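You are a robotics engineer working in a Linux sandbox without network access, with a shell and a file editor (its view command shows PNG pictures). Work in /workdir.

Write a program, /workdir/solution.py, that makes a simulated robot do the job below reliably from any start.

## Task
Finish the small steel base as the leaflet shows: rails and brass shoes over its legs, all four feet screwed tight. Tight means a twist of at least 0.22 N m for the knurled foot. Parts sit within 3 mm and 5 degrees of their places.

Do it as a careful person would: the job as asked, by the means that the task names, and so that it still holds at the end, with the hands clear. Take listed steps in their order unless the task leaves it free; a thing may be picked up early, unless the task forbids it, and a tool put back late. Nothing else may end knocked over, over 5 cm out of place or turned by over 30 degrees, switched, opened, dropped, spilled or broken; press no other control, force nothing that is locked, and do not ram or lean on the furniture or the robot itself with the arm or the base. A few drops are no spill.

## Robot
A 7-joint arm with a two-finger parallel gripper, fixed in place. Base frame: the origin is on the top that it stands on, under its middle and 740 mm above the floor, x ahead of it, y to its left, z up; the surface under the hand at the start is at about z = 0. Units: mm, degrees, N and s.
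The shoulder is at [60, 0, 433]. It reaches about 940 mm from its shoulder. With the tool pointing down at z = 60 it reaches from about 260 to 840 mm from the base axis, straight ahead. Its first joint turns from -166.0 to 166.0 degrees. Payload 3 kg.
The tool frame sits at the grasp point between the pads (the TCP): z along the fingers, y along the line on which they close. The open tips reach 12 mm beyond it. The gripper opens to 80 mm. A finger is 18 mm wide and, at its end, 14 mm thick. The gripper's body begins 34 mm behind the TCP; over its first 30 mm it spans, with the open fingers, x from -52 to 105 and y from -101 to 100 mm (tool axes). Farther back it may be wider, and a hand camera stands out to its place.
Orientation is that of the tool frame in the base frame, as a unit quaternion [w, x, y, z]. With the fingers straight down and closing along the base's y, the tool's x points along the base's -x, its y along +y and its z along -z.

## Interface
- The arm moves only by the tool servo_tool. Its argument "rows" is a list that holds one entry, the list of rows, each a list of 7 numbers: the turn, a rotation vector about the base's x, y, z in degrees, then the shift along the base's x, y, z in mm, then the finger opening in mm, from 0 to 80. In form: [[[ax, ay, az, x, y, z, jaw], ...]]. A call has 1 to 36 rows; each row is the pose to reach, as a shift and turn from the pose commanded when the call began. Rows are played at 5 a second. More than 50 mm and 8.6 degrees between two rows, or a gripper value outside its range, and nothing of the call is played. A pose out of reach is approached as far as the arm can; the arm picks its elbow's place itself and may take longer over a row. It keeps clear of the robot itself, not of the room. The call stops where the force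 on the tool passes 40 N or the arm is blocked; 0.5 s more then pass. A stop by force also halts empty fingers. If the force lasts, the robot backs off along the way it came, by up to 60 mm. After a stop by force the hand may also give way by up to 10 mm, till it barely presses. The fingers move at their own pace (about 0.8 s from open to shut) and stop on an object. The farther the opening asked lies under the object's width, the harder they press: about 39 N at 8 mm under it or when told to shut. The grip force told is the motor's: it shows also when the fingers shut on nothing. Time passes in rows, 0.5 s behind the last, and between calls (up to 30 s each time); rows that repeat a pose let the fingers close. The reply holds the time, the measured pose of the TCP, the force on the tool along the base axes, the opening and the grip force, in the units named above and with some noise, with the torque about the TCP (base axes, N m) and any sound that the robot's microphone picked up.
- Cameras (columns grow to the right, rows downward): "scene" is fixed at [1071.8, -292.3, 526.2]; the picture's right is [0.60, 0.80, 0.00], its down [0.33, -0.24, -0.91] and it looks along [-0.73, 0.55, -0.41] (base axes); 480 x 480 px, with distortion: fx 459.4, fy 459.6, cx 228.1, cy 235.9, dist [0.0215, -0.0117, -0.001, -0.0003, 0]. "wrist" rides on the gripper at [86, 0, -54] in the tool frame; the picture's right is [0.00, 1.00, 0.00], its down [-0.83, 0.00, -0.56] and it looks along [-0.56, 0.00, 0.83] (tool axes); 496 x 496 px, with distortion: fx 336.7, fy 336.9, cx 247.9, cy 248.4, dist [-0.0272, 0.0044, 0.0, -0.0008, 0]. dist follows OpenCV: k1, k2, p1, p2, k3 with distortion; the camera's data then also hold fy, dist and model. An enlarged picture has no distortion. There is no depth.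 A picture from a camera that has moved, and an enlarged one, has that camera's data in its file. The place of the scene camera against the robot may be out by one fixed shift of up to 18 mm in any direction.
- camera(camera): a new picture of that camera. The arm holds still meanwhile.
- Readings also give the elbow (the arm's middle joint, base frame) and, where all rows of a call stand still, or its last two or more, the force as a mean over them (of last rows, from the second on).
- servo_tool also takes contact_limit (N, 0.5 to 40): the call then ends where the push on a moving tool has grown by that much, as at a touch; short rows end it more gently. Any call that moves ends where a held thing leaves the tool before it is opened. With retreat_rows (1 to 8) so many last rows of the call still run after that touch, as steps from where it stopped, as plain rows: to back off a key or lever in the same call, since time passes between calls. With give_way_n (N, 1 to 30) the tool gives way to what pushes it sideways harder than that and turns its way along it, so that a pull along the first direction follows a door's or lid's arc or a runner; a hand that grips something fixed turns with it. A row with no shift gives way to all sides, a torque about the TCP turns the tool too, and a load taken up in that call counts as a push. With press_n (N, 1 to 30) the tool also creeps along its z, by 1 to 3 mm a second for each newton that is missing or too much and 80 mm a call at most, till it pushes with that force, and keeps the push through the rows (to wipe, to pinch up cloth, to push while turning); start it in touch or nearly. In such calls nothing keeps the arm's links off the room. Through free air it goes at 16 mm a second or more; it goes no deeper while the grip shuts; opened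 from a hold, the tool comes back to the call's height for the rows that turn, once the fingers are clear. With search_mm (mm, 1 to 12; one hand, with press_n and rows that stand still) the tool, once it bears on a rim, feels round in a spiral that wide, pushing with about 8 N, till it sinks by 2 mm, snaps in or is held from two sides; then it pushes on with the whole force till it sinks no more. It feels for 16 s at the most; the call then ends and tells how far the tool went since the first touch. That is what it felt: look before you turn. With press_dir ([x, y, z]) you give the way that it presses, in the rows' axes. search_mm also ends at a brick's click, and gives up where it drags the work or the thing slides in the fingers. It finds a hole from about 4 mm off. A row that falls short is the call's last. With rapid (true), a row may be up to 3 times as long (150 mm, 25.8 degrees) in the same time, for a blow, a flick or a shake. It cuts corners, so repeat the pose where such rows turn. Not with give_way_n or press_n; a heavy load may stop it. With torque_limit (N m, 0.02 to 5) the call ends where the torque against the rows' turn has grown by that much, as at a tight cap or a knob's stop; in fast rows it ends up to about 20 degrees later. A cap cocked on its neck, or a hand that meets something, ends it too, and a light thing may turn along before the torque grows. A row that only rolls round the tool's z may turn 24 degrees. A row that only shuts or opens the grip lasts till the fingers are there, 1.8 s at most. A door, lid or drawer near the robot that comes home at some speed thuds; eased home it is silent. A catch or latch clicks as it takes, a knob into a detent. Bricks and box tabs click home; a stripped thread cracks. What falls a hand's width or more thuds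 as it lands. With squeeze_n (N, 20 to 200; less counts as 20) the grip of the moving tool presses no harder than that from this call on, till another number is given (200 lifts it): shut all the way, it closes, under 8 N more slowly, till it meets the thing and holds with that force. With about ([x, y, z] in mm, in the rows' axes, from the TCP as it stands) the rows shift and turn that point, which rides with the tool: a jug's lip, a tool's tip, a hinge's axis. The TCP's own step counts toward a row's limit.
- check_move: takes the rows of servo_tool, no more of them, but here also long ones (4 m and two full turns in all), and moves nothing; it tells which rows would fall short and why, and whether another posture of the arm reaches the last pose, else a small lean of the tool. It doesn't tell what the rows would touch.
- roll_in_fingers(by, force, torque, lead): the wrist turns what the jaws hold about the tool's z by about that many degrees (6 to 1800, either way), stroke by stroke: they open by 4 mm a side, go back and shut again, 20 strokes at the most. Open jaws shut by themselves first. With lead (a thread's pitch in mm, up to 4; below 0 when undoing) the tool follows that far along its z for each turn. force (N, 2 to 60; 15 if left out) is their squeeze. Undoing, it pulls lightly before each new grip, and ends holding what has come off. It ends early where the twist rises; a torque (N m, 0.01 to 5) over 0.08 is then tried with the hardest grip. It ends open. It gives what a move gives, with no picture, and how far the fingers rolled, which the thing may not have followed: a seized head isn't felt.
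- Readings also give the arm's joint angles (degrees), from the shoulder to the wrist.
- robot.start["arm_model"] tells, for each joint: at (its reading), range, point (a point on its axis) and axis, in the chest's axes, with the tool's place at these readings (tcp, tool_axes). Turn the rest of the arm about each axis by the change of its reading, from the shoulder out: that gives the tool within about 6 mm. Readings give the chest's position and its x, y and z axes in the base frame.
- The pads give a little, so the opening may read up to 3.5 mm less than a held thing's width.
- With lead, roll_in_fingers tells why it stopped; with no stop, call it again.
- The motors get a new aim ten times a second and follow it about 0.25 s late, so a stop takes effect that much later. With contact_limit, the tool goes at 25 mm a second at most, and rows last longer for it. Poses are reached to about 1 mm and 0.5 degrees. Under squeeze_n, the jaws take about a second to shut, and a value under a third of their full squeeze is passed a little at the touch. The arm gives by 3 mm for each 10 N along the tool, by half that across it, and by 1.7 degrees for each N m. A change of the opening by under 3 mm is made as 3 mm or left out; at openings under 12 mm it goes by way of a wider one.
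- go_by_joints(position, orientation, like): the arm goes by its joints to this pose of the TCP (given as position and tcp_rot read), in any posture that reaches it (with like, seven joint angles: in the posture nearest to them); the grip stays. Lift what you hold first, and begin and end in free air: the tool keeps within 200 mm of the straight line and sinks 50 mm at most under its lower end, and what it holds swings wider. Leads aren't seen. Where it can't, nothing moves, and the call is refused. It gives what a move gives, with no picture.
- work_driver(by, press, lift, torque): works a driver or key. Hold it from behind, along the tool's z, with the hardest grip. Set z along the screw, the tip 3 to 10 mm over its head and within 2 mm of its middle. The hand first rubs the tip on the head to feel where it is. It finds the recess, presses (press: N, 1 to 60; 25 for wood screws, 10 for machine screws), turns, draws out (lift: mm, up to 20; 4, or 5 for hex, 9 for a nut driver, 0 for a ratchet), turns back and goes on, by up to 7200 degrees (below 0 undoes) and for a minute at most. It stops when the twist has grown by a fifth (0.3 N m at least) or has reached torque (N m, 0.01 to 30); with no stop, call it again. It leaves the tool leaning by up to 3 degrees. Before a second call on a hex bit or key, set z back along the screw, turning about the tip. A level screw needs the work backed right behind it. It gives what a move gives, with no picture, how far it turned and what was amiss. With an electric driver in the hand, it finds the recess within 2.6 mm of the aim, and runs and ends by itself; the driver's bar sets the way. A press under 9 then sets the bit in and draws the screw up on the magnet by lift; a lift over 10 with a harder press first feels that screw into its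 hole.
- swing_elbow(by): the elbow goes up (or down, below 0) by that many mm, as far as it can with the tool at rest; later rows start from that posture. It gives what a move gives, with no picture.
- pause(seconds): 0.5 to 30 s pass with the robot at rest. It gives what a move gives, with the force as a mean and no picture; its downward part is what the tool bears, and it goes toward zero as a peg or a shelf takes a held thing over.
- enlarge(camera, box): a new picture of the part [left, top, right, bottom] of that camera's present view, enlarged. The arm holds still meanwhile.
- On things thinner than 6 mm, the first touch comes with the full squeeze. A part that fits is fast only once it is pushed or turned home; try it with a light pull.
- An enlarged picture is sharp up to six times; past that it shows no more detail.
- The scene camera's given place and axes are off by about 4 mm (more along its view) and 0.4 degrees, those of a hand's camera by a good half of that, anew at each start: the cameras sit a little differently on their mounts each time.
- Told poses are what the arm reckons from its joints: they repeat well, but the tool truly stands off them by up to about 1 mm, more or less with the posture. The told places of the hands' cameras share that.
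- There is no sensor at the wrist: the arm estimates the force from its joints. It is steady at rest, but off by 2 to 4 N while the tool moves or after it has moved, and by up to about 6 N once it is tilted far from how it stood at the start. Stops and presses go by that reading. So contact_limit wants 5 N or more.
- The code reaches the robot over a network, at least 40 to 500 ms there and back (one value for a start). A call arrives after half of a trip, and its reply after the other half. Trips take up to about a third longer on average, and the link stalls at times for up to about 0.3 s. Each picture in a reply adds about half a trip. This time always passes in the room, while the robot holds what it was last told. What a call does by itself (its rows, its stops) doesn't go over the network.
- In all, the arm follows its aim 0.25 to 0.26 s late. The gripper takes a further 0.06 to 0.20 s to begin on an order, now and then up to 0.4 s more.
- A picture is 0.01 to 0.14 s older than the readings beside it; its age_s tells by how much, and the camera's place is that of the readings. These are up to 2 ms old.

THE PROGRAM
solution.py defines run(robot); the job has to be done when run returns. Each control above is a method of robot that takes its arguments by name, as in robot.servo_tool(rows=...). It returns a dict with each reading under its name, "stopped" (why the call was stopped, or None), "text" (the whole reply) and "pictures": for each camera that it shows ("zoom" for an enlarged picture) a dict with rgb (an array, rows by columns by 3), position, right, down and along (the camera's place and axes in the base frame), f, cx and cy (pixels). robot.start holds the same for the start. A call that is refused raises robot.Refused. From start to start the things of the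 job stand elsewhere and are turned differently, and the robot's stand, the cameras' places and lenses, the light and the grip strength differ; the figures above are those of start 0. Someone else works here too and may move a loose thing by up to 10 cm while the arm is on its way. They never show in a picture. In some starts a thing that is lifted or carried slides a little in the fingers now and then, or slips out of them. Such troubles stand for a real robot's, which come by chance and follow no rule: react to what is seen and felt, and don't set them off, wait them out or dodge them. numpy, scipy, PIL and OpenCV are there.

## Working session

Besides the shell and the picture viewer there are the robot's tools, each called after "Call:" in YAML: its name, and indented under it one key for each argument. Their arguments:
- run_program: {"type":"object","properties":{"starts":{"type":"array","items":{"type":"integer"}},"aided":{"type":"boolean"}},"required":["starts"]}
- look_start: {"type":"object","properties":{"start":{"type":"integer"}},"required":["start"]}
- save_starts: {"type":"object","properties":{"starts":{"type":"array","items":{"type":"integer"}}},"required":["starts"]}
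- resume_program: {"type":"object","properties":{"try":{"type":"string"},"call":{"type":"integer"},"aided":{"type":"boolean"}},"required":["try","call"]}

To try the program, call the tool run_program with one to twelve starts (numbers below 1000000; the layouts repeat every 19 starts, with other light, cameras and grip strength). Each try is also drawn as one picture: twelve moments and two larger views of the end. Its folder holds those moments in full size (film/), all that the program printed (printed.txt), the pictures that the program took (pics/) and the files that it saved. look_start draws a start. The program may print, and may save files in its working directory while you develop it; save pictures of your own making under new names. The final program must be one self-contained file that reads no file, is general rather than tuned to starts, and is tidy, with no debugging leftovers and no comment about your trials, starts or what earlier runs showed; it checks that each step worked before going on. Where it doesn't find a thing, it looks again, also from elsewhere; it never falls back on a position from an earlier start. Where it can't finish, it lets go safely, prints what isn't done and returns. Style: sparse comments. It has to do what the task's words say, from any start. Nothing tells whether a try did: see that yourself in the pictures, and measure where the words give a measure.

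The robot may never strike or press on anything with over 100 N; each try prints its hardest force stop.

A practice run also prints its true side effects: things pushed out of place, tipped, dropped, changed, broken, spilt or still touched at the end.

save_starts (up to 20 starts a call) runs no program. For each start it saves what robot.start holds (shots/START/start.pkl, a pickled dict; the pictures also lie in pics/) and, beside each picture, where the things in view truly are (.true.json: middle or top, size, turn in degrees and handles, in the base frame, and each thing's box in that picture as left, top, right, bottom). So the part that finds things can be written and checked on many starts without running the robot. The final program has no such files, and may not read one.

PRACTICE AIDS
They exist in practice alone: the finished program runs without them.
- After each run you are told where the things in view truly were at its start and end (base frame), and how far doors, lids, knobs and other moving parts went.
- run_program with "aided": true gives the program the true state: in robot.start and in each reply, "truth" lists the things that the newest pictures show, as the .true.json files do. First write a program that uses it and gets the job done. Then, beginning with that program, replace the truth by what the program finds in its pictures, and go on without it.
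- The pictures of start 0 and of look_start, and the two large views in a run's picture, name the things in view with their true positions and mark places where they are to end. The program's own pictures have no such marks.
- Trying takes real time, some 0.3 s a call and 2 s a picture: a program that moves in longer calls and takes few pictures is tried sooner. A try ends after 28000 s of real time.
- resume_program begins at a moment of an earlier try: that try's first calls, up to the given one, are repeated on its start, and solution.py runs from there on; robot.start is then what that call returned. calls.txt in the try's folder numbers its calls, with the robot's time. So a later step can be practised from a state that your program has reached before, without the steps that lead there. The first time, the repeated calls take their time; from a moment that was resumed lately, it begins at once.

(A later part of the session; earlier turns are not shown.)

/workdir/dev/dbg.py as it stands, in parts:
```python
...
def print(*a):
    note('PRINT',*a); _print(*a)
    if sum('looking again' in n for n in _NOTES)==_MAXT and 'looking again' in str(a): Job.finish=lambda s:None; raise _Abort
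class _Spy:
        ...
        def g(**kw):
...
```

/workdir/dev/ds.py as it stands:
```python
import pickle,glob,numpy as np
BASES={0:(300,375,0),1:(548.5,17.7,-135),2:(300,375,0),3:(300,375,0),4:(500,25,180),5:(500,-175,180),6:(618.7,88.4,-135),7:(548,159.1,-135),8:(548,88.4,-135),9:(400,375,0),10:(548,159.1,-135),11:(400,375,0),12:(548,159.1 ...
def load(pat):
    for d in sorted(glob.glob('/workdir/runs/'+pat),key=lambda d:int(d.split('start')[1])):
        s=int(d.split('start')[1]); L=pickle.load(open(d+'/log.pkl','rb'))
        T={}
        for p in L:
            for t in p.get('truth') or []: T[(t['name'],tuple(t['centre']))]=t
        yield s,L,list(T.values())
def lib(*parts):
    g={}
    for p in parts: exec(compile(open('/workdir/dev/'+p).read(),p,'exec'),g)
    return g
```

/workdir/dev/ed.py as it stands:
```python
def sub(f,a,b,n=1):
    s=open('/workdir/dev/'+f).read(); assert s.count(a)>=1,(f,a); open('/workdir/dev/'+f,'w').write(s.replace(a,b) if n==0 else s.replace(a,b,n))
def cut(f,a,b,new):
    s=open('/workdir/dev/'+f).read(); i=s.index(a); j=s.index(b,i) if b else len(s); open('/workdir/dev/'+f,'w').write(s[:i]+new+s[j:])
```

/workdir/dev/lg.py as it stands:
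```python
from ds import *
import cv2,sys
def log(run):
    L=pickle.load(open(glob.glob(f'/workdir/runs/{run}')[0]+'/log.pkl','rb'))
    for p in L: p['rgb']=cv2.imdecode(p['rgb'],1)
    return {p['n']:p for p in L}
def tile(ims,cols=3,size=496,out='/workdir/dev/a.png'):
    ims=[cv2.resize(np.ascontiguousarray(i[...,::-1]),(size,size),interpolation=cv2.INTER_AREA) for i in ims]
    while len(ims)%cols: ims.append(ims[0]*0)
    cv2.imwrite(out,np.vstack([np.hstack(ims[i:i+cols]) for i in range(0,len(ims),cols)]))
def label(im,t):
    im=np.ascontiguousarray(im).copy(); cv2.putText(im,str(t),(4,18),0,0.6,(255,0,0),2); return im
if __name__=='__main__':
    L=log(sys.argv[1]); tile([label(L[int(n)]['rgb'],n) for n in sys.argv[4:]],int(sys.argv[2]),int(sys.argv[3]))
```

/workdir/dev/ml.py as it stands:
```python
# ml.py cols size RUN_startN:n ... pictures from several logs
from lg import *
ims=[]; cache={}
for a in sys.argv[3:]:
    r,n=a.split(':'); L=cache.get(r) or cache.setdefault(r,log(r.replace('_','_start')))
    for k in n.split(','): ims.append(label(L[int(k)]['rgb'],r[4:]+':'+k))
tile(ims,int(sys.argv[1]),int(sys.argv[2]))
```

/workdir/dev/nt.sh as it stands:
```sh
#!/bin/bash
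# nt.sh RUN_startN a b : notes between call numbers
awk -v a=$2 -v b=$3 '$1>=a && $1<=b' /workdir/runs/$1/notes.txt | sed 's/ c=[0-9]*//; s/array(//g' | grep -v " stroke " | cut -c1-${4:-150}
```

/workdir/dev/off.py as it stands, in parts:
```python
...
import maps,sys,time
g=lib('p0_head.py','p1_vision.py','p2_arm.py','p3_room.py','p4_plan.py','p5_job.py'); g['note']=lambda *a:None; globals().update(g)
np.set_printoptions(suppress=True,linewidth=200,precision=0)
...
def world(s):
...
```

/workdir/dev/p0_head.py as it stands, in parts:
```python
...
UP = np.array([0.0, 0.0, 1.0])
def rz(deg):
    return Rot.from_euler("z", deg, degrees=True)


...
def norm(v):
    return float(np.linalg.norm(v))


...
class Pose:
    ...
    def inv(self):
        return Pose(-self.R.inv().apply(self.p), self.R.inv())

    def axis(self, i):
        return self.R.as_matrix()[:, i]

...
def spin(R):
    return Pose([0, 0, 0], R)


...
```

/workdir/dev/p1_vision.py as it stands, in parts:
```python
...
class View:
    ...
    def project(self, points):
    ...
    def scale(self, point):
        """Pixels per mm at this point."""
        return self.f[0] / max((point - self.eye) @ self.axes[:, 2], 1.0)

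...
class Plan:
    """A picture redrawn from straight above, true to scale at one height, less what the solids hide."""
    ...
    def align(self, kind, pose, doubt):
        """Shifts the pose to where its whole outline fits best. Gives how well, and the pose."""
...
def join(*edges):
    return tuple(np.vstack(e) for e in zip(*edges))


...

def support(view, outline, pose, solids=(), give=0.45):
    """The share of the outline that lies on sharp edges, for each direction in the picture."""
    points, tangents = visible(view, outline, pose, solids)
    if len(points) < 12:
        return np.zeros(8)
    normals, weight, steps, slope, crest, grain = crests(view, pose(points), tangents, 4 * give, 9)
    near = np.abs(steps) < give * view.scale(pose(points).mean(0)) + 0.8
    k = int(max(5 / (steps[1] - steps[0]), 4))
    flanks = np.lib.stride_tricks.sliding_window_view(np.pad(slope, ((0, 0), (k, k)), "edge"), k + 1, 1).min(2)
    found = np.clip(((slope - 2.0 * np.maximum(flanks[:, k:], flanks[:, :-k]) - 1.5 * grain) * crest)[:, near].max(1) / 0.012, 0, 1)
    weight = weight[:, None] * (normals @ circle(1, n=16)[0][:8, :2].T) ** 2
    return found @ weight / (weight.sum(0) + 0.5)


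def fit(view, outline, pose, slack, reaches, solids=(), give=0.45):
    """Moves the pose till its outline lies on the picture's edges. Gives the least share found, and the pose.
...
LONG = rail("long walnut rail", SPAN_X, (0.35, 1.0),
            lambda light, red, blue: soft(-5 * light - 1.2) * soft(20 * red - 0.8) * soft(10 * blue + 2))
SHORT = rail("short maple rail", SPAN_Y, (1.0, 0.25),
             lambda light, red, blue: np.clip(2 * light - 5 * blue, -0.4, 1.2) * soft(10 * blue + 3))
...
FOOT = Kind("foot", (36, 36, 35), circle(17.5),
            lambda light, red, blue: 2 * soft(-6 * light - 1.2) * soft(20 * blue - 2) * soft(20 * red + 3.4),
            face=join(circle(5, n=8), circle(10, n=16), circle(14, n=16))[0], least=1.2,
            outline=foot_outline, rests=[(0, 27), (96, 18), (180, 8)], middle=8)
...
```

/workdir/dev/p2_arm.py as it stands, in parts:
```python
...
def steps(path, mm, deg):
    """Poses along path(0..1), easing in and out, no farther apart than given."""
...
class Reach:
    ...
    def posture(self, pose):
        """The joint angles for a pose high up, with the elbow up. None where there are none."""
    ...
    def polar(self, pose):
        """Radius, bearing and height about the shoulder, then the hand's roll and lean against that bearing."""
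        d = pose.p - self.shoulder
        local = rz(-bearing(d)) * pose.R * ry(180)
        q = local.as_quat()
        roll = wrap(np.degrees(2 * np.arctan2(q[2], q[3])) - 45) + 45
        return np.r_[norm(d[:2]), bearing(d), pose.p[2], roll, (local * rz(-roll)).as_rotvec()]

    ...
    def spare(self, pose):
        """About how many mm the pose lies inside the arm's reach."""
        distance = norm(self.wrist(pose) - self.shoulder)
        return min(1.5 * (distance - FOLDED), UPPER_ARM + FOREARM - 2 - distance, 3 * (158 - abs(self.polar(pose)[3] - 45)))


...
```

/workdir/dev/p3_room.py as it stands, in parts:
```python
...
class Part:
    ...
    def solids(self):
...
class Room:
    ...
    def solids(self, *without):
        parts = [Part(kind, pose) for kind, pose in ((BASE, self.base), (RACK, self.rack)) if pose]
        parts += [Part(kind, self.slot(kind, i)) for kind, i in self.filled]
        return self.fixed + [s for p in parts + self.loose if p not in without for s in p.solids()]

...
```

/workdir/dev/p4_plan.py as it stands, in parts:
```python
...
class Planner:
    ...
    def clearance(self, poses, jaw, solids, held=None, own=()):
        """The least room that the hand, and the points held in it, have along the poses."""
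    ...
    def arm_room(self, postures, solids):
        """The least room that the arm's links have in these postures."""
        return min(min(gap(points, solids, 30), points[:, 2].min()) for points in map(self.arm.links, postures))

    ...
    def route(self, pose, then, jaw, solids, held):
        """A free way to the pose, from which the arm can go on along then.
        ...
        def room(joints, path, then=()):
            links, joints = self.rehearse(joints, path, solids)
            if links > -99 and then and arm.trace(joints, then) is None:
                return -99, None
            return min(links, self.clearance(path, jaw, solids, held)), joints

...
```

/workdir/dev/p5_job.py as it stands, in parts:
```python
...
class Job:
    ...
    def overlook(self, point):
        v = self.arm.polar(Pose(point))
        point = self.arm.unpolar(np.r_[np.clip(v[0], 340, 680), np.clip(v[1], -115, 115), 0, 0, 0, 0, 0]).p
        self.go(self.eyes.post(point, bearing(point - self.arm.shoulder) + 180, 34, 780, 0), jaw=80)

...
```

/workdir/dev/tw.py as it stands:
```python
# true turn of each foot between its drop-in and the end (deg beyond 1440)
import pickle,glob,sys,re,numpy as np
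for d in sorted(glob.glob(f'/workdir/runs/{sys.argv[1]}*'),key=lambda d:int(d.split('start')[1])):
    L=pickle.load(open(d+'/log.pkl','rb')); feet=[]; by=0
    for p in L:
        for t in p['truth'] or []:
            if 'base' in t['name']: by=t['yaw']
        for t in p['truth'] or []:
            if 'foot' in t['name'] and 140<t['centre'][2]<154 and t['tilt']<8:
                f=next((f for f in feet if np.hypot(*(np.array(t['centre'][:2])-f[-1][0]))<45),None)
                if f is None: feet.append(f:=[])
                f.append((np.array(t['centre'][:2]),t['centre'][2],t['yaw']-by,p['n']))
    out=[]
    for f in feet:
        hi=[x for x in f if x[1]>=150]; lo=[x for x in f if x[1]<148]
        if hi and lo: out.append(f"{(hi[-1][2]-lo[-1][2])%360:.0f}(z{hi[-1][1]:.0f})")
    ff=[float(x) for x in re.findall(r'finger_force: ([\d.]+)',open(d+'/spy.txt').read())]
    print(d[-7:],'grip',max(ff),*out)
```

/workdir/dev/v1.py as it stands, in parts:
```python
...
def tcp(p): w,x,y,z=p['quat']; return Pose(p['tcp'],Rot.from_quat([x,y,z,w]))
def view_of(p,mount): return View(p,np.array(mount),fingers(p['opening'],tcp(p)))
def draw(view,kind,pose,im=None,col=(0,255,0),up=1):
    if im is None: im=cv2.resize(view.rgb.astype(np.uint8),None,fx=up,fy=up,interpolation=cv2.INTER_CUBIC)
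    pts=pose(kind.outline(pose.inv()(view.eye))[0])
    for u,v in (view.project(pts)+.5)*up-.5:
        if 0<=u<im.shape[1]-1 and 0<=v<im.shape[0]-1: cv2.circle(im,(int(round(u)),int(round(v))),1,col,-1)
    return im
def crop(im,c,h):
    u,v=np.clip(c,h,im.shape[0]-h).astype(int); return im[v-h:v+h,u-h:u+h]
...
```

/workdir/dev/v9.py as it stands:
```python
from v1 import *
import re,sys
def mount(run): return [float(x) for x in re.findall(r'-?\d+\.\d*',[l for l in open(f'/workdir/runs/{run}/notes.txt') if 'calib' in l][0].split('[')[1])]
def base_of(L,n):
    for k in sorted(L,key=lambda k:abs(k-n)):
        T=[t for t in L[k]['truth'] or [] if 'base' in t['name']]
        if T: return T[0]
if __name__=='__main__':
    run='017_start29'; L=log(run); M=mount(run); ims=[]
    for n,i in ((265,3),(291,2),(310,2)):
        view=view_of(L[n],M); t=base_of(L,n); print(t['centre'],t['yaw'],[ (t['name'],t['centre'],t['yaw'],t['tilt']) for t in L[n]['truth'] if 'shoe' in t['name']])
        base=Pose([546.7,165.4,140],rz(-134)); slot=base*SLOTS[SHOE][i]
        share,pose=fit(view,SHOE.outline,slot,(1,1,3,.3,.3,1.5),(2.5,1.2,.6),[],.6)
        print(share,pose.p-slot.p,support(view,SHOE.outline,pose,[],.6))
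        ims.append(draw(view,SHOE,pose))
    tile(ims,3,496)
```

View /workdir/dev/a.png

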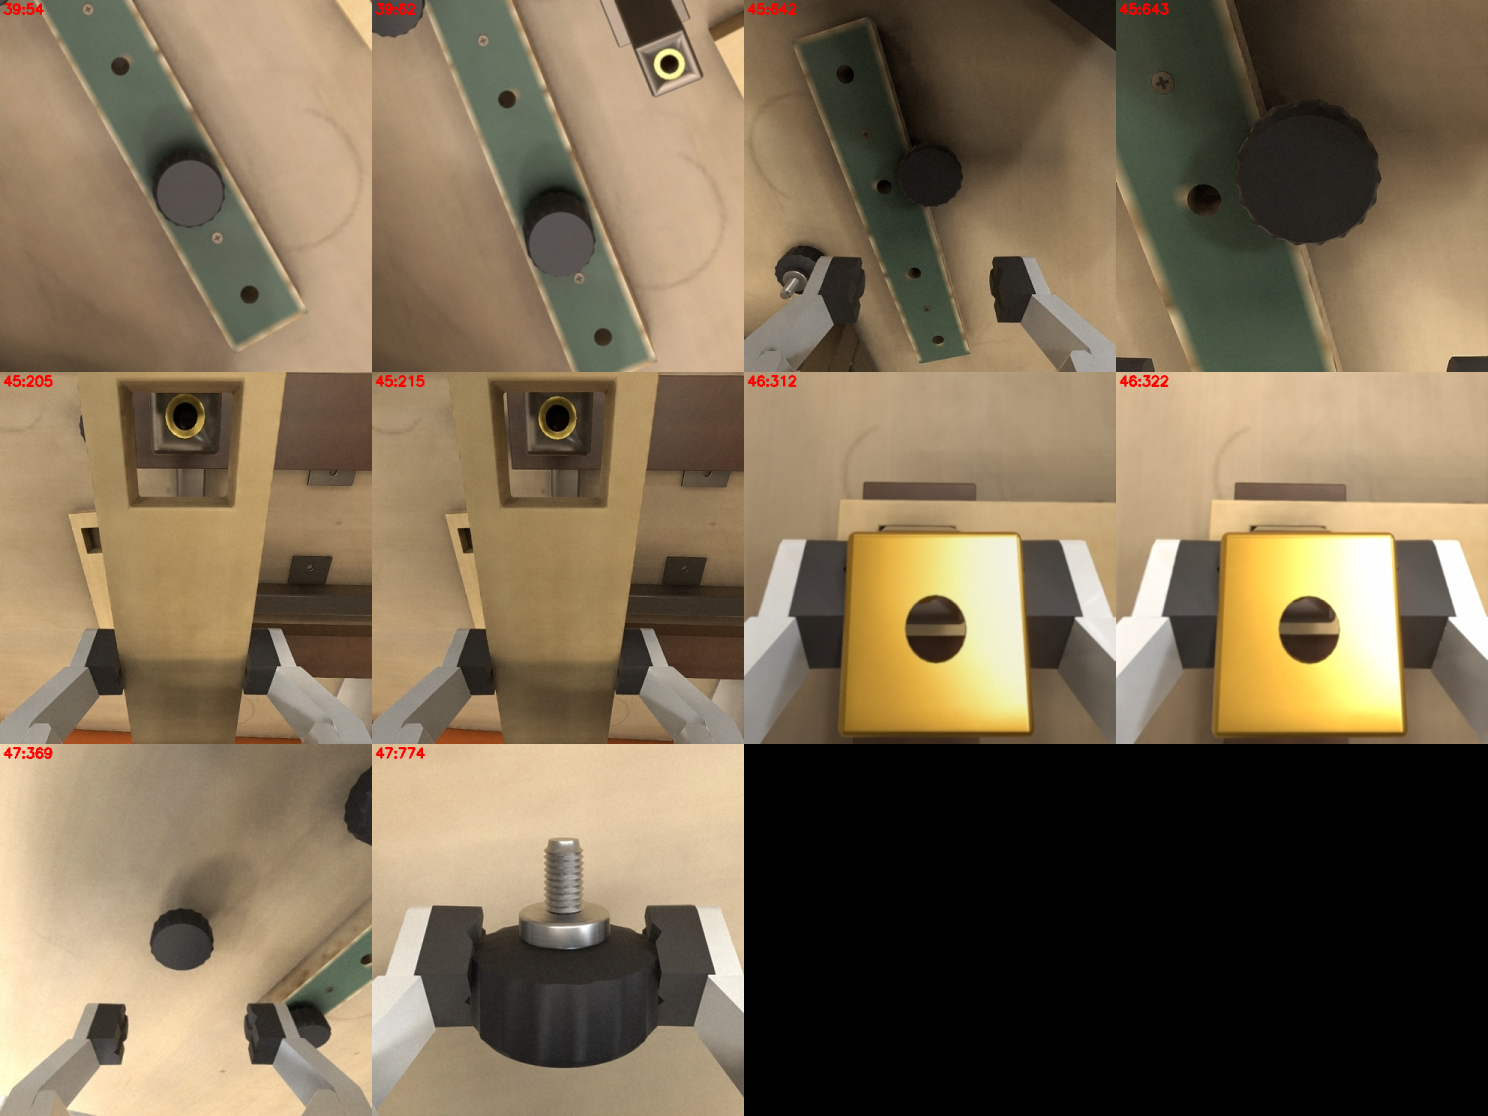

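```bash
cd /workdir/dev; sed -i "s/ims.append(label(L\[int(k)\]\['rgb'\],r\[4:\]+':'+k))/k=min(L,key=lambda j:abs(j-int(k))); ims.append(label(L[k]['rgb'],r[4:]+':'+str(k)))/" ml.py; python3 ml.py 4 340 021_44:674,677 021_51:445,448,600,607,761 021_52:594 021_56:667 021_54:255,264 021_51:758
```

```text
(no output)
```

View /workdir/dev/a.png

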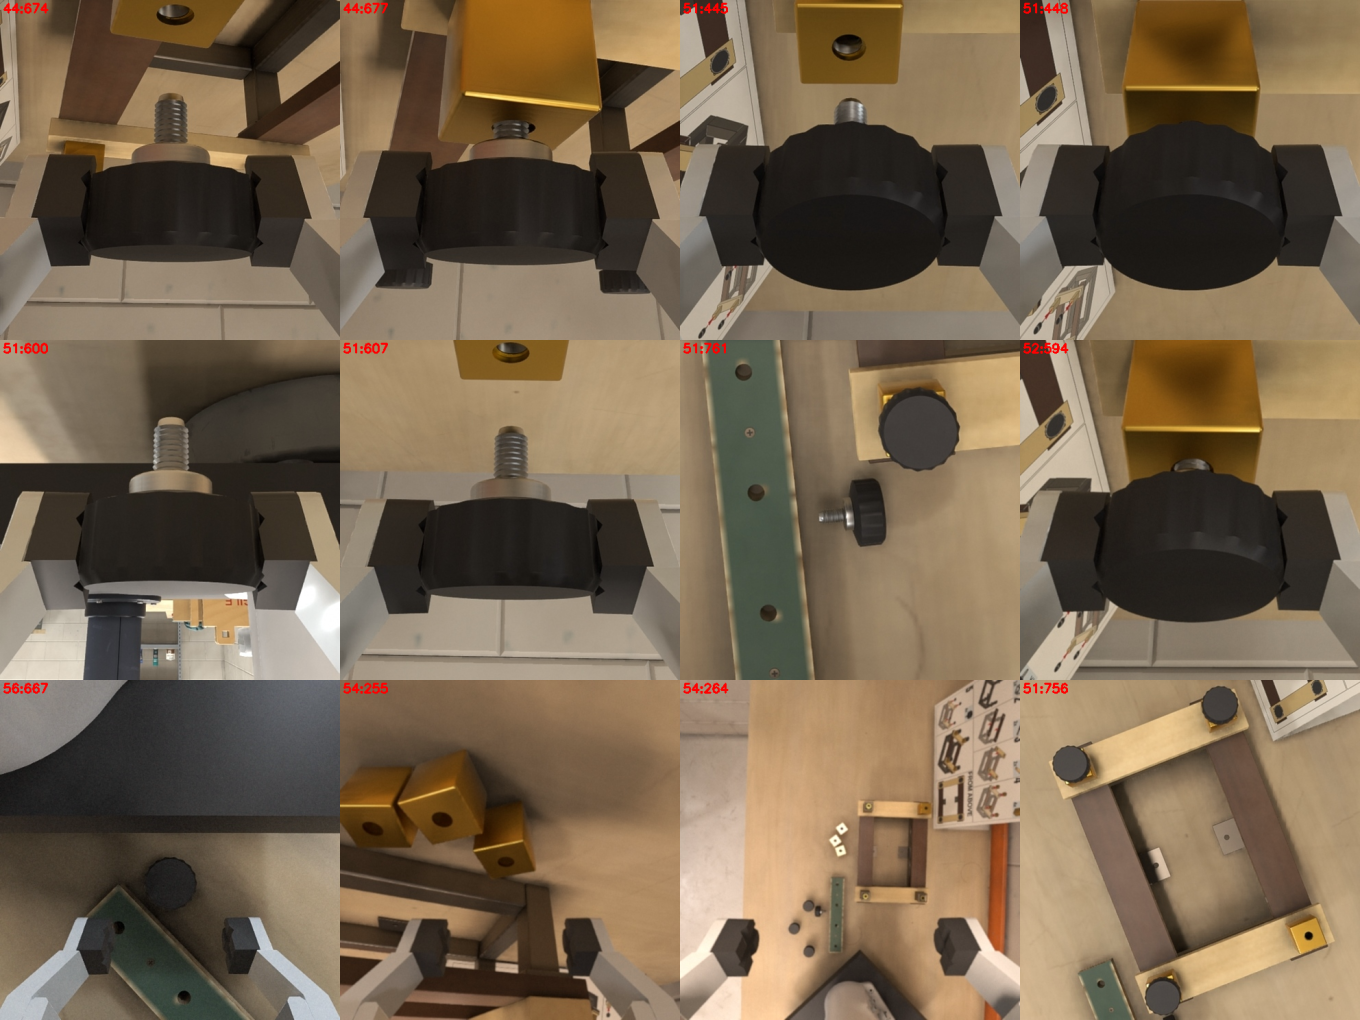

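```bash
cd /workdir/dev
cat > v11.py <<'EOF'
from v9 import *
g['note']=lambda *a:print(*a)
ims=[]
for run,n in (('021_start39',54),('021_start39',62),('021_start45',643)):
    L=log(run); M=mount(run); view=view_of(L[n],M)
    T=[t for t in L[n]['truth'] if 'foot' in t['name']]; t=min(T,key=lambda t:norm(view.project(np.array(t['centre']))-248)); print(t['centre'],t['tilt'],t['size'] if 'size' in t else '')
    pose=Pose(np.array(t['centre'])+UP*17.3)
    plan=Plan(view,pose(FOOT.middle),58,1.0); sc,st=plan.align(FOOT,pose,16)
    sh,p=fit(view,FOOT.outline,st,(3,3,.8,4,4,0),(2.5,1.2,.7),[],.7); print(sc,st.p-pose.p,sh,p.p-pose.p,support(view,FOOT.outline,p,[],.7))
    ims.append(crop(draw(view,FOOT,p,up=2),view.project(p.p)*2,200))
tile(ims,3,400)
EOF
python3 v11.py; grep -h "SET DOWN\|PICK foot" /workdir/runs/021_start{44,51,52}/notes.txt | cut -c1-110
```

```text
[255.0, -42.0, 22.0] 0 [36.0, 36.0, 35.0]
0.6915461 [ 3. -3.  0.] 0.49786116561682225 [ 2.07 -3.61  0.07] [0.59 0.63 0.63 0.59 0.54 0.5  0.5  0.53]
[255.0, -42.0, 22.0] 0 [36.0, 36.0, 35.0]
0.63538617 [5. 1. 0.] 0.22139188510798113 [3.84 0.52 0.06] [0.62 0.5  0.33 0.22 0.27 0.43 0.59 0.66]
[231.0, 119.0, 18.0] 0 [36.0, 36.0, 35.0]
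0.5864379 [-1. -1.  0.] 0.7720362280917406 [-0.41 -1.24 -0.36] [0.8  0.77 0.78 0.82 0.87 0.9  0.9  0.86]
283 t=563 c=41 PICK foot [463. 184.  27.] 2 grip [-0. -0. -5.] tilt 0 jaw 50 lifts 2
409 t=764 c=46 PICK foot [302.  98.  27.] 2 grip [-0. -0. -5.] tilt 7 jaw 50 lifts 2
534 t=965 c=50 PICK foot [556. 222.  27.] 2 grip [ 0.  0. -5.] tilt 24 jaw 50 lifts 2
659 t=1164 c=52 PICK foot [221.   4.  27.] 1 grip [ 0. -0. -5.] tilt 24 jaw 50 lifts 2
679 t=1211 c=56 SET DOWN 0 [ 610. -181.   28.]
692 t=1233 c=57 PICK foot [ 611. -178.   27.] 2 grip [-0.  0. -5.] tilt 0 jaw 50 lifts 2
64 t=90 c=15 SET DOWN 0 [520. 161.  27.]
183 t=332 c=35 SET DOWN 0 [ 288. -342.   15.]
306 t=558 c=47 PICK foot [469.  60.  26.] 2 grip [ 0.  0. -5.] tilt 0 jaw 50 lifts 2
432 t=744 c=51 PICK foot [350. 144.  27.] 4 grip [-0.  0. -5.] tilt 0 jaw 50 lifts 2
450 t=781 c=53 SET DOWN 0 [ 773. -153.   30.]
466 t=805 c=56 PICK foot [ 773. -153.   27.] 1 grip [ 0. -0. -5.] tilt 0 jaw 50 lifts 2
591 t=987 c=59 PICK foot [189.  81.  27.] 1 grip [-0.  0. -5.] tilt 24 jaw 50 lifts 2
609 t=1030 c=61 SET DOWN 0 [727. -18.  31.]
624 t=1053 c=63 PICK foot [724. -18.  26.] 1 grip [ 0. -0. -5.] tilt 0 jaw 50 lifts 2
166 t=310 c=35 SET DOWN 0 [ 618. -111.   18.]
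299 t=581 c=51 SET DOWN 0 [219. 297.  32.]
330 t=649 c=56 PICK foot [325. 286.  27.] 3 grip [-0.  0. -5.] tilt 0 jaw 50 lifts 2
448 t=822 c=60 PICK foot [424. 379.  27.] 3 grip [-0.  0. -5.] tilt 0 jaw 50 lifts 2
574 t=1013 c=64 PICK foot [210. 182.  27.] 6 grip [-0.  0. -5.] tilt 7 jaw 50 lifts 2
596 t=1062 c=67 SET DOWN 0 [670. -35.  30.]
609 t=1085 c=70 PICK foot [669. -33.  27.] 2 grip [ 0.  0. -5.] tilt 0 jaw 50 lifts 2
739 t=1280 c=75 PICK foot [352. 198.  31.] 4 grip [-0. -0. -3.] tilt 42 jaw 50 lifts 2
```

View /workdir/dev/a.png

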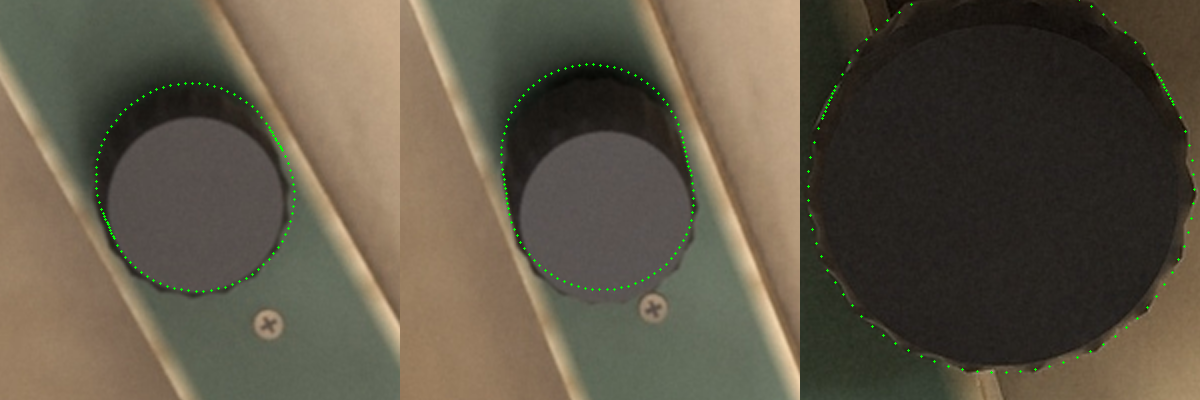

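```bash
cd /workdir/dev; cat > sk.py <<'EOF'
# sinks per insertion attempt
import glob,sys,re
for d in sorted(glob.glob(f'/workdir/runs/{sys.argv[1]}*'),key=lambda d:int(d.split('start')[1])):
    out=[];k=''
    for l in open(d+'/notes.txt'):
        w=l.split()
        if len(w)<4: continue
        if w[3]=='PICK': k=w[4][:2]+'/t'+re.search(r'tilt (\d+)',l)[1]+('/x'+re.search(r'grip \[ *(-?\d+)',l)[1] if w[4][:2] in('lo','sh') else '')
        if w[3]=='grip': sh=w[5]
        if w[3]=='over': out.append([k,sh,w[0]])
        if w[3]=='sink': out[-1].append(w[4])
    print(d[-7:],len(out),'; '.join(f"{o[0]} s{o[1]} n{o[2]} "+' '.join(o[3:]) for o in out if len(o)>4))
EOF
python3 sk.py 021; cat > v12.py <<'EOF'
from v9 import *
g['note']=lambda *a:print(*a)
run='021_start45'; L=log(run); M=mount(run); ims=[]
for n in sorted(L):
    if 170<n<216 and L[n]['tag']=='wide' and L[n]['opening']<50:
        T=[t for t in L[n]['truth'] if 'short' in t['name']]; t=max(T,key=lambda t:t['centre'][2]); P=tcp(L[n])
        print(n,t['centre'],t['yaw'],t['tilt'],'in tool',P.inv()(np.array(t['centre'])),[(t['centre'],t['yaw']) for t in L[n]['truth'] if 'base' in t['name']])
n=205; view=view_of(L[n],M); t=max([t for t in L[n]['truth'] if 'short' in t['name']],key=lambda t:t['centre'][2])
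pose=Pose(np.array(t['centre'])+UP*7,rz(t['yaw']))
for dx in (-3,-1.5,0,1.5,3):
    sh,p=fit(view,SHORT.outline,pose*Pose([dx,0,0]),(3,1.5,3,1.5,3,1),(2.5,1.2,.7,.45)); print(dx,sh,(pose.inv()*p).p,(pose.inv()*p).R.as_rotvec(degrees=True))
    if dx in(-3,0,3): ims.append(draw(view,SHORT,p,up=3)[0:620,430:1050])
tile(ims,3,450)
EOF
python3 v12.py; ./nt.sh 021_start45 168 200 | grep -v "spot\|identify"
```

```text
start38 13 lo/t10/x69 s0.94 n99 57.0 0.2; sh/t10/x-12 s0.83 n231 25.5 -0.1; br/t0 s0.98 n252 30.6 29.6 0.5; br/t0 s0.96 n297 29.5 29.1 0.4; br/t7 s0.98 n321 30.0 30.0 28.4 10.4 7.6; br/t7 s0.96 n337 31.3 31.1 28.9 6.1 2.1; fo/t0 s0.91 n364 6.8 5.5 1.7
start39 0 
start41 12 fo/t0 s0.97 n441 5.2 0.2
start42 12 sh/t10/x-12 s0.82 n173 42.4 1.2; sh/t10/x-12 s0.8 n222 42.8 0.2
start44 13 br/t7 s0.97 n277 29.2 -0.1; fo/t0 s0.93 n299 5.9 1.3
start45 13 sh/t10/x12 s0.84 n170 44.9 44.9 44.6 44.6 44.5; sh/t10/x12 s0.8 n188 44.9 44.9 44.5 44.4 44.3; sh/t10/x12 s0.77 n206 45.5 45.5 45.3 45.1 45.0; sh/t10/x-12 s0.91 n256 44.0 -0.7
start46 10 br/t56 s0.76 n297 31.4 31.3 30.5 29.7 11.9; br/t56 s0.73 n313 32.1 32.1 31.4 31.5 31.8; br/t56 s0.74 n329 32.8 32.8 32.0 32.4 32.4
start47 11 sh/t10/x6 s0.96 n219 43.3 0.4; br/t0 s0.96 n286 28.7 0.3; br/t0 s0.97 n308 29.2 29.1 0.6; br/t0 s0.97 n330 28.9 28.8 -0.0; br/t15 s0.99 n356 29.3 29.2 0.0; fo/t0 s0.97 n400 5.4 5.3 1.2; fo/t0 s0.97 n528 6.2 5.9 0.5
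start51 12 fo/t0 s0.97 n322 5.1 0.2
start52 13 sh/t10/x0 s0.84 n200 39.3 1.2; br/t24 s0.94 n285 29.2 0.2; br/t0 s0.98 n324 30.0 -0.1; fo/t0 s0.97 n462 6.3 6.0 0.8; fo/t7 s0.85 n591 5.4 1.2; fo/t42 s0.77 n755 3.4 3.4 0.2
start54 6 lo/t10/x-57 s0.87 n80 46.5 46.4 32.9 32.9 32.5; sh/t10/x0 s0.93 n200 20.7 0.4
start56 12 br/t56 s0.97 n282 26.8 26.6 0.6; fo/t0 s0.97 n306 5.9 0.9; fo/t42 s0.86 n696 4.2 0.7
179 [465.0, 66.0, 173.0] -45.0 1 in tool [-10.96   0.48   3.84] [([548.0, 159.0, 70.0], -135.0)]
187 [466.0, 65.0, 170.0] -45.0 1 in tool [-10.6    0.29   4.6 ] [([548.0, 159.0, 70.0], -135.0)]
197 [467.0, 65.0, 173.0] -45.0 1 in tool [-10.71   1.04   3.94] [([548.0, 159.0, 70.0], -135.0)]
205 [467.0, 64.0, 170.0] -45.0 2 in tool [-10.86   0.34   3.72] [([548.0, 159.0, 70.0], -135.0)]
215 [467.0, 65.0, 173.0] -45.0 3 in tool [-9.97  0.84  3.21] [([548.0, 159.0, 70.0], -135.0)]
-3 0.6497579955769421 [-2.42 -1.04 -1.45] [0.14 0.72 0.15]
-1.5 0.5726974688882727 [-0.22 -1.17 -0.88] [0.37 0.61 0.05]
0 0.5689220250027334 [-0.22 -1.18 -0.91] [0.42 0.62 0.05]
1.5 0.4947743140900028 [ 1.59 -1.26 -1.23] [ 0.75 -0.31  0.25]
3 0.48970410226779204 [ 1.59 -1.27 -1.24] [ 0.82 -0.29  0.25]
169 t=339 grip 0.79 0.84 10 [ 3.68 -0.19  0.24] 1.6
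170 t=342 over [ 0.38  0.01 51.07] 0.12
171 t=344 sink 44.9 [ 0.61 -0.04]
172 t=346 sink 44.9 [-0.09  0.36]
174 t=354 sink 44.6 [-0.09 -0.14]
175 t=356 sink 44.6 [ 0.31 -0.14]
177 t=365 sink 44.5 [0.01 0.36]
179 t=368 grip 0.81 0.81 10 [ 1.24 -0.   -0.18] 0.8
185 t=378 SLOT 1 180 [[-0., -0.,  0.]), [0.2, 0.5, 0. ])]
187 t=382 grip 0.79 0.8 10 [ 0.95 -0.1   0.01] 0.4
188 t=385 over [ 0.28 -0.24 51.44] -0.28
189 t=388 sink 44.9 [0.39 0.07]
190 t=389 sink 44.9 [ 0.29 -0.03]
192 t=398 sink 44.5 [-0.31  0.17]
193 t=399 sink 44.4 [ 0.09 -0.13]
195 t=408 sink 44.3 [-0.31  0.17]
197 t=411 grip 0.82 0.82 10 [ 0.52 -0.06 -0.55] 0.6
```

View /workdir/dev/a.png

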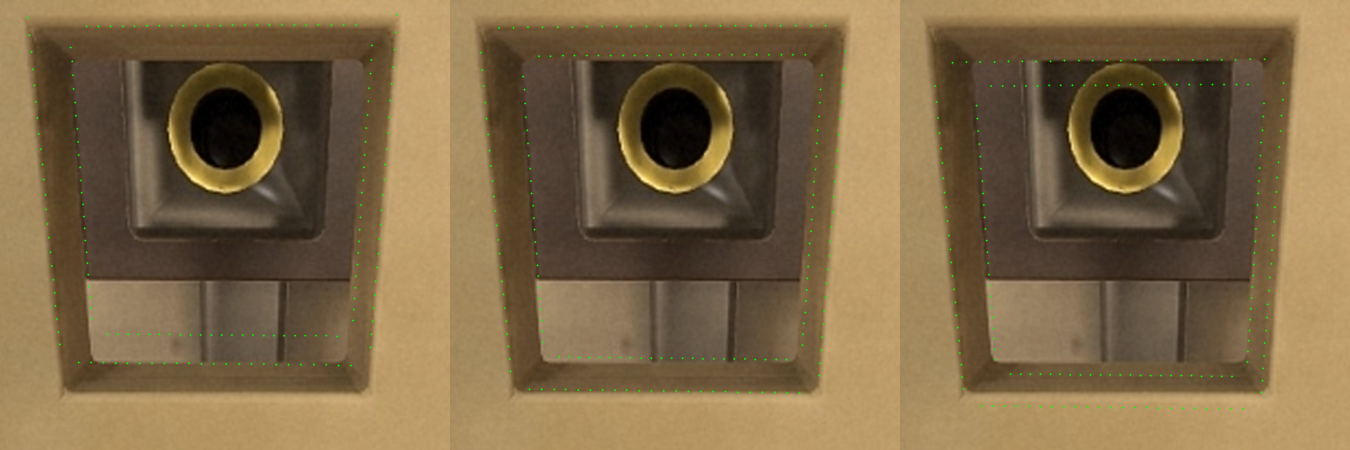

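```bash
cd /workdir/dev; cat > v13.py <<'EOF'
# lateral error of the held part at 'over' (truth vs. its final place), in tool axes
from v9 import *
import os
for d in sorted(glob.glob(f'/workdir/runs/{sys.argv[1]}*')):
    run=os.path.basename(d); L=log(run); N=[l.split() for l in open(d+'/notes.txt')]; out=[]
    for j,w in enumerate(N):
        if len(w)>3 and w[3]=='PICK': k=w[4]
        if len(w)>3 and w[3]=='over' and k in('brass','foot'):
            n=int(w[0])-1; key='shoe' if k=='brass' else 'foot'; P=tcp(L[n])
            t=min([t for t in L[n]['truth'] if key in t['name']],key=lambda t:norm(t['centre']-P.p))
            m=min(x for x in L if x>n+1); t2=min([t for t in L[m]['truth'] if key in t['name']],key=lambda t:norm(t['centre']-P.p))
            ns=0
            while N[j+1+ns][3] in('sink','STOPPED'): ns+=1
            fit_in=P.inv()(np.array(t['centre']))
            b=[x for x in L[n]['truth'] if 'base' in x['name']]
            out.append(f"{k[0]}{ns} {fit_in.round(1)} t{t['tilt']}")
    if out: print(run[-2:],mount(run),*out,sep='\n    ')
EOF
python3 v13.py 021_start38; python3 v13.py 021_start47;  python3 v13.py 021_start42; ./nt.sh 021_start38 238 256;  ./nt.sh 021_start38 306 345
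```

```text
38
    [0.04, -0.03, 0.01, 1.38, 0.67, -4.0]
    b3 [ 1.4 -0.3  8.9] t0
    b1 [ 1.1 -0.9  9.7] t0
    b3 [ 1.2 -0.7  9.1] t0
    b5 [-0.3  0.2  7.9] t1
    b5 [-1.1  0.3  7.6] t0
    f3 [ 0.5 -0.4 11.3] t0
    f1 [-1.6 -0.7 12.5] t0
    f1 [ 1.2 -0.8 12.4] t0
    f1 [ 1.8 -0.3 11.6] t0
47
    [0.08, 0.2, 0.16, -0.37, -0.9, -2.94]
    b2 [1.2 1.4 9.8] t0
    b3 [0.6 0.9 8.5] t0
    b3 [ 1.1  0.9 10. ] t0
    b3 [3.4 0.7 9.3] t2
    f3 [ 1.6  0.6 12.4] t0
    f3 [ 1.9  0.7 13.1] t0
    f1 [ 0.1  0.6 12.7] t0
42
    [0.25, 0.05, 0.04, 1.48, -0.16, -1.98]
    b1 [ 0.3 -0.3  9.1] t0
    b1 [ 1.2 -0.4  8.7] t0
    b1 [0.8 0.  8. ] t0
    b1 [-1.3 -0.4  7.9] t1
    f1 [ 1.4 -0.4 11. ] t0
    f1 [ 1.1  0.1 11.8] t0
    f1 [ 1.6 -0.6 12.1] t0
    f1 [ 1.2 -0.  10.9] t0
241 t=512 locate brass shoe 0.77 [-0.  -0.3 -0.5]
241 t=512 locate brass shoe 0.98 [-0.1 -0.3 -0.9]
243 t=521 shut 29.9
245 t=524 grip 0.97 0.97 1 [-0.37  0.02 -0.14] 0.0
247 t=532 spot ring 0.83 [ 0.  -0.5  0. ]
249 t=534 spot ring 0.98 [ 0.3 -0.   0. ]
249 t=534 SLOT 1 90 [[ 0. , -0.5, -0.5])]
251 t=536 grip 0.98 0.98 1 [ 0.1   0.01 -0.04] 0.1
252 t=539 over [-0.05  0.08 37.31] 0.12
253 t=541 sink 30.6 [ 0.32 -0.34]
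254 t=542 sink 29.6 [-0.48  0.36]
256 t=553 sink 0.5 [-0.28  0.06]
310 t=658 locate brass shoe 0.98 [ 0.1  0.2 -0.4]
312 t=667 shut 29.9
314 t=670 grip 0.97 0.97 1 [-2.17 -0.14  0.09] 0.8
316 t=676 spot ring 0.99 [ 0.7 -0.2  0. ]
318 t=678 spot ring 0.78 [-0.  -0.2  0. ]
318 t=678 SLOT 2 0 [[ 0.8, -0.2,  0.3])]
320 t=680 grip 0.98 0.98 1 [-0.13  0.    0.04] 0.5
321 t=683 over [-0.14  0.08 37.19] 0.02
322 t=685 sink 30.0 [-0.84  0.06]
323 t=686 sink 30.0 [-0.64  0.46]
325 t=695 sink 28.4 [ 0.26 -0.04]
326 t=697 sink 10.4 [-0.94 -0.04]
328 t=706 sink 7.6 [-0.34  0.46]
330 t=710 grip 0.93 0.93 1 [-0.14  0.01 -0.21] 2.3
332 t=712 spot ring 0.99 [1.2 0.4 0. ]
334 t=715 spot ring 0.89 [-0.2  0.3  0. ]
334 t=715 SLOT 2 0 [[ 1. ,  0.4, -0.6])]
336 t=717 grip 0.96 0.96 1 [ 0.33 -0.   -0.06] 0.9
337 t=720 over [-0.17  0.28 37.2 ] -0.03
338 t=721 sink 31.3 [-0.28  0.05]
339 t=723 sink 31.1 [-0.48  0.15]
341 t=731 sink 28.9 [-0.38  0.45]
342 t=734 sink 6.1 [-1.38  0.05]
344 t=743 sink 2.1 [-0.58 -0.05]
345 t=743 grip 0.93 0.93 1 [ 0.03 -0.02 -0.37] 2.3
345 t=743 entered 2.7 2.2
```

```bash
cd /workdir/dev; python3 - <<'EOF'
from ed import *
sub('p1_vision.py',"k = int(max(5 / (steps[1] - steps[0]), 4))","k = int(max(max(5, FLANK * view.scale(pose(points).mean(0))) / (steps[1] - steps[0]), 4))")
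sub('p1_vision.py',"def support(view","FLANK = 0\n\n\ndef support(view")
EOF
cat > v14.py <<'EOF'
# support of held rails along their length, about the true pose
from v9 import *
import os
cases=[]
for d in sorted(glob.glob('/workdir/runs/021_*')):
    run=os.path.basename(d); L=log(run); M=mount(run); k=''; c=0
    for l in open(d+'/notes.txt'):
        w=l.split()
        if len(w)>4 and w[3]=='PICK': k=w[4]; c=0
        if len(w)>3 and w[3]=='grip' and k in('long','short') and c<2:
            c+=1; n=int(w[0]); P=tcp(L[n]); T=[t for t in L[n]['truth'] if k in t['name']]
            if not T: continue
            t=min(T,key=lambda t:norm(t['centre']-P.p))
            if t['tilt']<3: cases.append((run[-2:],n,k,L[n],M,t,w[4],w[5]))
pickle.dump(cases,open('/tmp/held_rails.pkl','wb')); print(len(cases))
EOF
python3 v14.py; cat > v15.py <<'EOF'
from v9 import *
cases=pickle.load(open('/tmp/held_rails.pkl','rb'))
for r,n,k,p,M,t,s0,s1 in cases:
    K=LONG if k=='long' else SHORT; view=view_of(p,M); P=tcp(p)
    if K is LONG and n%3: continue
    pose=Pose(np.array(t['centre'])+UP*7,rz(t['yaw'])); 
    if pose.axis(0)@P.axis(0)<0: pose=pose*spin(rz(180))
    pose=fit(view,K.outline,pose,(0,1.5,3,1.5,3,1),(2.5,1.2,.7))[1]; out=[]
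    for F in (0,1.5):
        g['FLANK']=F; R=[]
        for dx in np.arange(-12,12.1,1.5):
            sh,q=fit(view,K.outline,pose*Pose([dx,0,0]),(3,1.5,3,1.5,3,1),(2,1.2,.7,.45)); R.append((sh,(pose.inv()*q).p[0]))
        near=max([x for x in R if abs(x[1])<1.8] or [(0,0)]); far=max([x for x in R if abs(x[1])>=1.8])
        out.append(f"{near[0]:.2f}@{near[1]:.1f} / {far[0]:.2f}@{far[1]:.1f}")
    print(r,n,k,'hole',round(P.inv()(pose([K.size[0]/2-28,0,0]))[0]),s1,' | '.join(out))
EOF
python3 v15.py
```

```text
96
38 141 long hole 67 0.99 0.99@0.2 / 0.40@2.8 | 0.99@0.2 / 0.41@2.8
38 170 short hole 68 0.9 0.90@-1.6 / 0.11@-4.7 | 0.90@-1.6 / 0.11@-4.7
38 176 short hole 68 0.69 0.69@-1.1 / 0.47@-5.0 | 0.69@-1.1 / 0.49@-5.0
38 224 short hole 68 0.9 0.89@-1.1 / 0.41@2.0 | 0.89@-1.1 / 0.42@2.0
38 230 short hole 68 0.83 0.86@-0.0 / 0.46@5.0 | 0.86@-0.0 / 0.46@5.0
41 156 long hole 79 0.97 0.98@-1.3 / 0.71@-3.3 | 0.98@-1.3 / 0.71@-3.3
41 185 short hole 66 0.88 0.87@-0.4 / 0.38@3.2 | 0.87@-0.4 / 0.40@3.2
41 191 short hole 66 0.86 0.84@1.0 / 0.52@8.3 | 0.89@1.0 / 0.54@8.3
41 211 short hole 60 0.91 0.89@0.4 / 0.36@4.3 | 0.89@0.4 / 0.37@4.3
41 217 short hole 61 0.9 0.88@0.1 / 0.41@9.4 | 0.90@0.1 / 0.41@9.4
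42 120 long hole 48 0.95 0.99@0.6 / 0.23@-7.4 | 0.99@0.6 / 0.24@-7.4
42 126 long hole 49 0.89 0.90@-1.3 / 0.44@12.3 | 0.91@-1.3 / 0.45@-2.5
42 140 short hole 131 0.99 0.99@0.8 / 0.76@-7.7 | 0.99@0.8 / 0.76@-7.7
42 166 short hole 67 0.84 0.79@-1.2 / 0.39@2.1 | 0.79@-1.2 / 0.39@2.1
42 172 short hole 68 0.82 0.81@-1.8 / 0.46@-5.3 | 0.82@-1.8 / 0.46@-5.3
42 187 short hole 125 0.98 0.98@0.7 / 0.81@-12.4 | 0.98@0.7 / 0.81@-12.4
42 215 short hole 68 0.86 0.74@-1.5 / 0.37@1.8 | 0.74@-1.5 / 0.38@1.8
42 221 short hole 68 0.8 0.78@-1.1 / 0.39@-2.9 | 0.79@-1.1 / 0.40@2.3
44 75 long hole 66 0.89 0.94@0.3 / 0.52@2.6 | 0.94@0.3 / 0.52@2.6
44 145 short hole 66 0.88 0.85@-0.8 / 0.47@2.7 | 0.85@-0.8 / 0.47@2.7
44 151 short hole 66 0.86 0.83@0.2 / 0.53@2.4 | 0.85@0.2 / 0.53@2.4
44 188 short hole 66 0.87 0.87@-0.7 / 0.46@2.7 | 0.87@-0.7 / 0.48@2.7
44 194 short hole 67 0.81 0.84@0.8 / 0.50@2.8 | 0.86@0.8 / 0.52@2.8
45 163 short hole 69 0.83 0.79@1.8 / 0.49@-2.2 | 0.85@1.8 / 0.49@-2.2
45 169 short hole 69 0.84 0.77@-0.0 / 0.84@5.8 | 0.78@-0.0 / 0.85@5.8
45 248 short hole 64 0.9 0.85@0.7 / 0.67@1.9 | 0.89@0.7 / 0.68@1.9
45 255 short hole 65 0.91 0.85@-1.4 / 0.52@2.3 | 0.86@-1.4 / 0.55@2.3
45 270 short hole 127 0.98 0.98@-0.4 / 0.86@-7.7 | 0.98@-0.4 / 0.86@-7.7
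45 296 short hole 65 0.89 0.88@0.2 / 0.47@3.8 | 0.89@0.2 / 0.47@3.8
45 302 short hole 65 0.8 0.77@-0.5 / 0.60@6.4 | 0.81@-0.5 / 0.60@6.4
46 163 short hole 67 0.87 0.86@0.0 / 0.42@2.4 | 0.89@0.0 / 0.43@2.4
46 169 short hole 67 0.81 0.76@-0.3 / 0.76@7.2 | 0.83@-0.3 / 0.76@7.2
46 205 short hole 67 0.89 0.59@0.5 / 0.47@-2.5 | 0.60@0.5 / 0.49@-2.5
46 211 short hole 67 0.7 0.60@-0.2 / 0.66@6.4 | 0.65@-0.2 / 0.67@6.4
47 135 long hole 64 0.97 0.83@1.0 / 0.98@1.9 | 0.83@1.0 / 0.99@1.9
47 156 long hole 129 0.68 0.67@1.5 / 0.67@-3.0 | 0.67@-1.5 / 0.67@-3.0
47 183 long hole 69 0.92 0.55@-1.3 / 0.99@-1.8 | 0.55@-1.3 / 0.99@-1.8
47 211 short hole 72 0.87 0.86@-0.5 / 0.49@2.8 | 0.86@-0.5 / 0.51@2.7
47 218 short hole 72 0.96 0.88@-1.1 / 0.66@5.7 | 0.89@-1.1 / 0.68@5.7
47 233 short hole 38 0.75 0.68@-0.8 / 0.46@6.6 | 0.68@-0.8 / 0.46@6.6
47 259 short hole 51 0.76 0.29@-1.3 / 0.40@-2.4 | 0.31@-1.3 / 0.40@-2.4
47 265 short hole 51 0.91 0.91@-1.2 / 0.51@12.9 | 0.92@-1.2 / 0.57@12.9
51 163 short hole 67 0.84 0.83@-0.7 / 0.36@3.0 | 0.84@-0.7 / 0.37@3.0
51 169 short hole 67 0.87 0.91@0.3 / 0.63@7.9 | 0.93@0.3 / 0.65@7.9
51 183 short hole 132 0.97 0.97@0.1 / 0.83@-7.8 | 0.97@0.1 / 0.83@-7.8
51 211 short hole 45 0.73 0.74@-1.0 / 0.41@1.8 | 0.82@-1.0 / 0.41@1.8
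51 217 short hole 45 0.68 0.66@-0.6 / 0.51@1.8 | 0.67@-0.6 / 0.52@1.8
52 146 short hole 67 0.9 0.88@-0.9 / 0.38@2.5 | 0.88@-0.9 / 0.39@2.5
52 152 short hole 67 0.83 0.81@-0.2 / 0.44@-4.9 | 0.83@-0.2 / 0.45@-4.9
52 166 short hole 100 0.95 0.96@0.7 / 0.22@3.1 | 0.96@0.7 / 0.22@3.1
52 193 short hole 80 0.93 0.91@-0.8 / 0.33@-2.1 | 0.91@-0.8 / 0.34@-2.1
52 199 short hole 82 0.84 0.84@-0.2 / 0.72@2.3 | 0.88@-0.2 / 0.72@2.3
54 111 long hole 61 0.84 0.61@-0.2 / 0.25@6.2 | 0.61@-0.2 / 0.26@6.2
54 167 short hole 62 0.81 0.74@-0.8 / 0.39@5.7 | 0.77@-0.8 / 0.41@5.8
54 173 short hole 62 0.86 0.80@-0.3 / 0.40@6.2 | 0.87@-0.3 / 0.42@6.2
54 193 short hole 78 0.9 0.88@-0.2 / 0.37@-2.3 | 0.89@-0.2 / 0.38@-2.3
54 199 short hole 79 0.93 0.91@0.0 / 0.75@3.4 | 0.91@0.0 / 0.80@3.4
56 146 short hole 68 0.89 0.61@-0.7 / 0.88@-1.8 | 0.61@-0.7 / 0.89@-1.8
56 152 short hole 68 0.87 0.29@-0.5 / 0.31@-4.8 | 0.30@-0.5 / 0.31@-3.7
56 188 short hole 48 0.75 0.74@-0.2 / 0.26@4.4 | 0.75@-0.2 / 0.26@4.5
56 195 short hole 50 0.89 0.17@1.1 / 0.96@-2.1 | 0.20@1.1 / 0.97@-2.1
```

```bash
cd /workdir/dev; cat > r1.py <<'EOF'
from off import *
g['note']=lambda *a:print(*a)
job=world(1); arm=job.arm; w,x,y,z=-0.056,0.937,0.192,0.288
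arm.goal=arm.at=Pose([624.3,240.2,688.0],Rot.from_quat([x,y,z,w])); arm.joints=np.array([16.8,-8.5,5.8,102.9,0.9,51.4,-180.7])
def go(pose,jaw=None):
    print('to',pose.p,arm.polar(pose),'spare',arm.spare(pose),'posture',arm.posture(pose))
    r=job.planner.route(pose,(),80,job.room.solids(),None); print(r is not None, 'hand',job.planner.clearance([pose],80,job.room.solids()), 'arm',arm.posture(pose) is not None and job.planner.arm_room([arm.posture(pose)],job.room.solids()))
job.go=go
for x,y in [(0, -130), (-250, -90), (250, -90), (0, -340), (0, 30), (-330, -330), (330, -330)]: job.overlook(job.room.base([x,y,0]))
EOF
python3 r1.py
```

```text
to [418.  98. 687.] [371.  15. 687. 180.   0.  -1.  -0.] spare 68.68880780029633 posture [  15.  -51.    0.  136.    0.   61. -180.]
True hand 30.0 arm 30
to [625. 241. 687.] [614.  23. 687. 180.   0.  -1.   0.] spare 68.8121119022498 posture [  23.   -8.    0.  103.    0.   51. -180.]
True hand 30.0 arm 30
to [ 339. -108.  687.] [299. -21. 687. 180.   0.  -1.   0.] spare 68.61473834809095 posture [ -21.  -64.    0.  141.    0.   68. -180.]
route -24 14 (1, True, 5)
False hand 30.0 arm -25.09584816069879
to [280. 228. 687.] [317.  46. 687. 180.   0.  -1.   0.] spare 68.63643893807478 posture [  46.  -61.    0.  140.    0.   66. -180.]
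True hand 30.0 arm 30
to [529.  -4. 687.] [469.  -0. 687. 180.   0.  -1.   0.] spare 68.7540261671636 posture [  -1.  -34.    0.  126.    0.   54. -180.]
True hand 30.0 arm 30
to [515. 450. 687.] [639.  45. 687. 180.   0.  -1.  -0.] spare 68.81960984514723 posture [  45.   -4.    0.   98.    0.   52. -180.]
True hand 30.0 arm 30
to [292. 189. 687.] [299.  39. 687. 180.   0.  -1.   0.] spare 68.61473834809112 posture [  39.  -64.    0.  141.    0.   68. -180.]
True hand 30.0 arm 30
```

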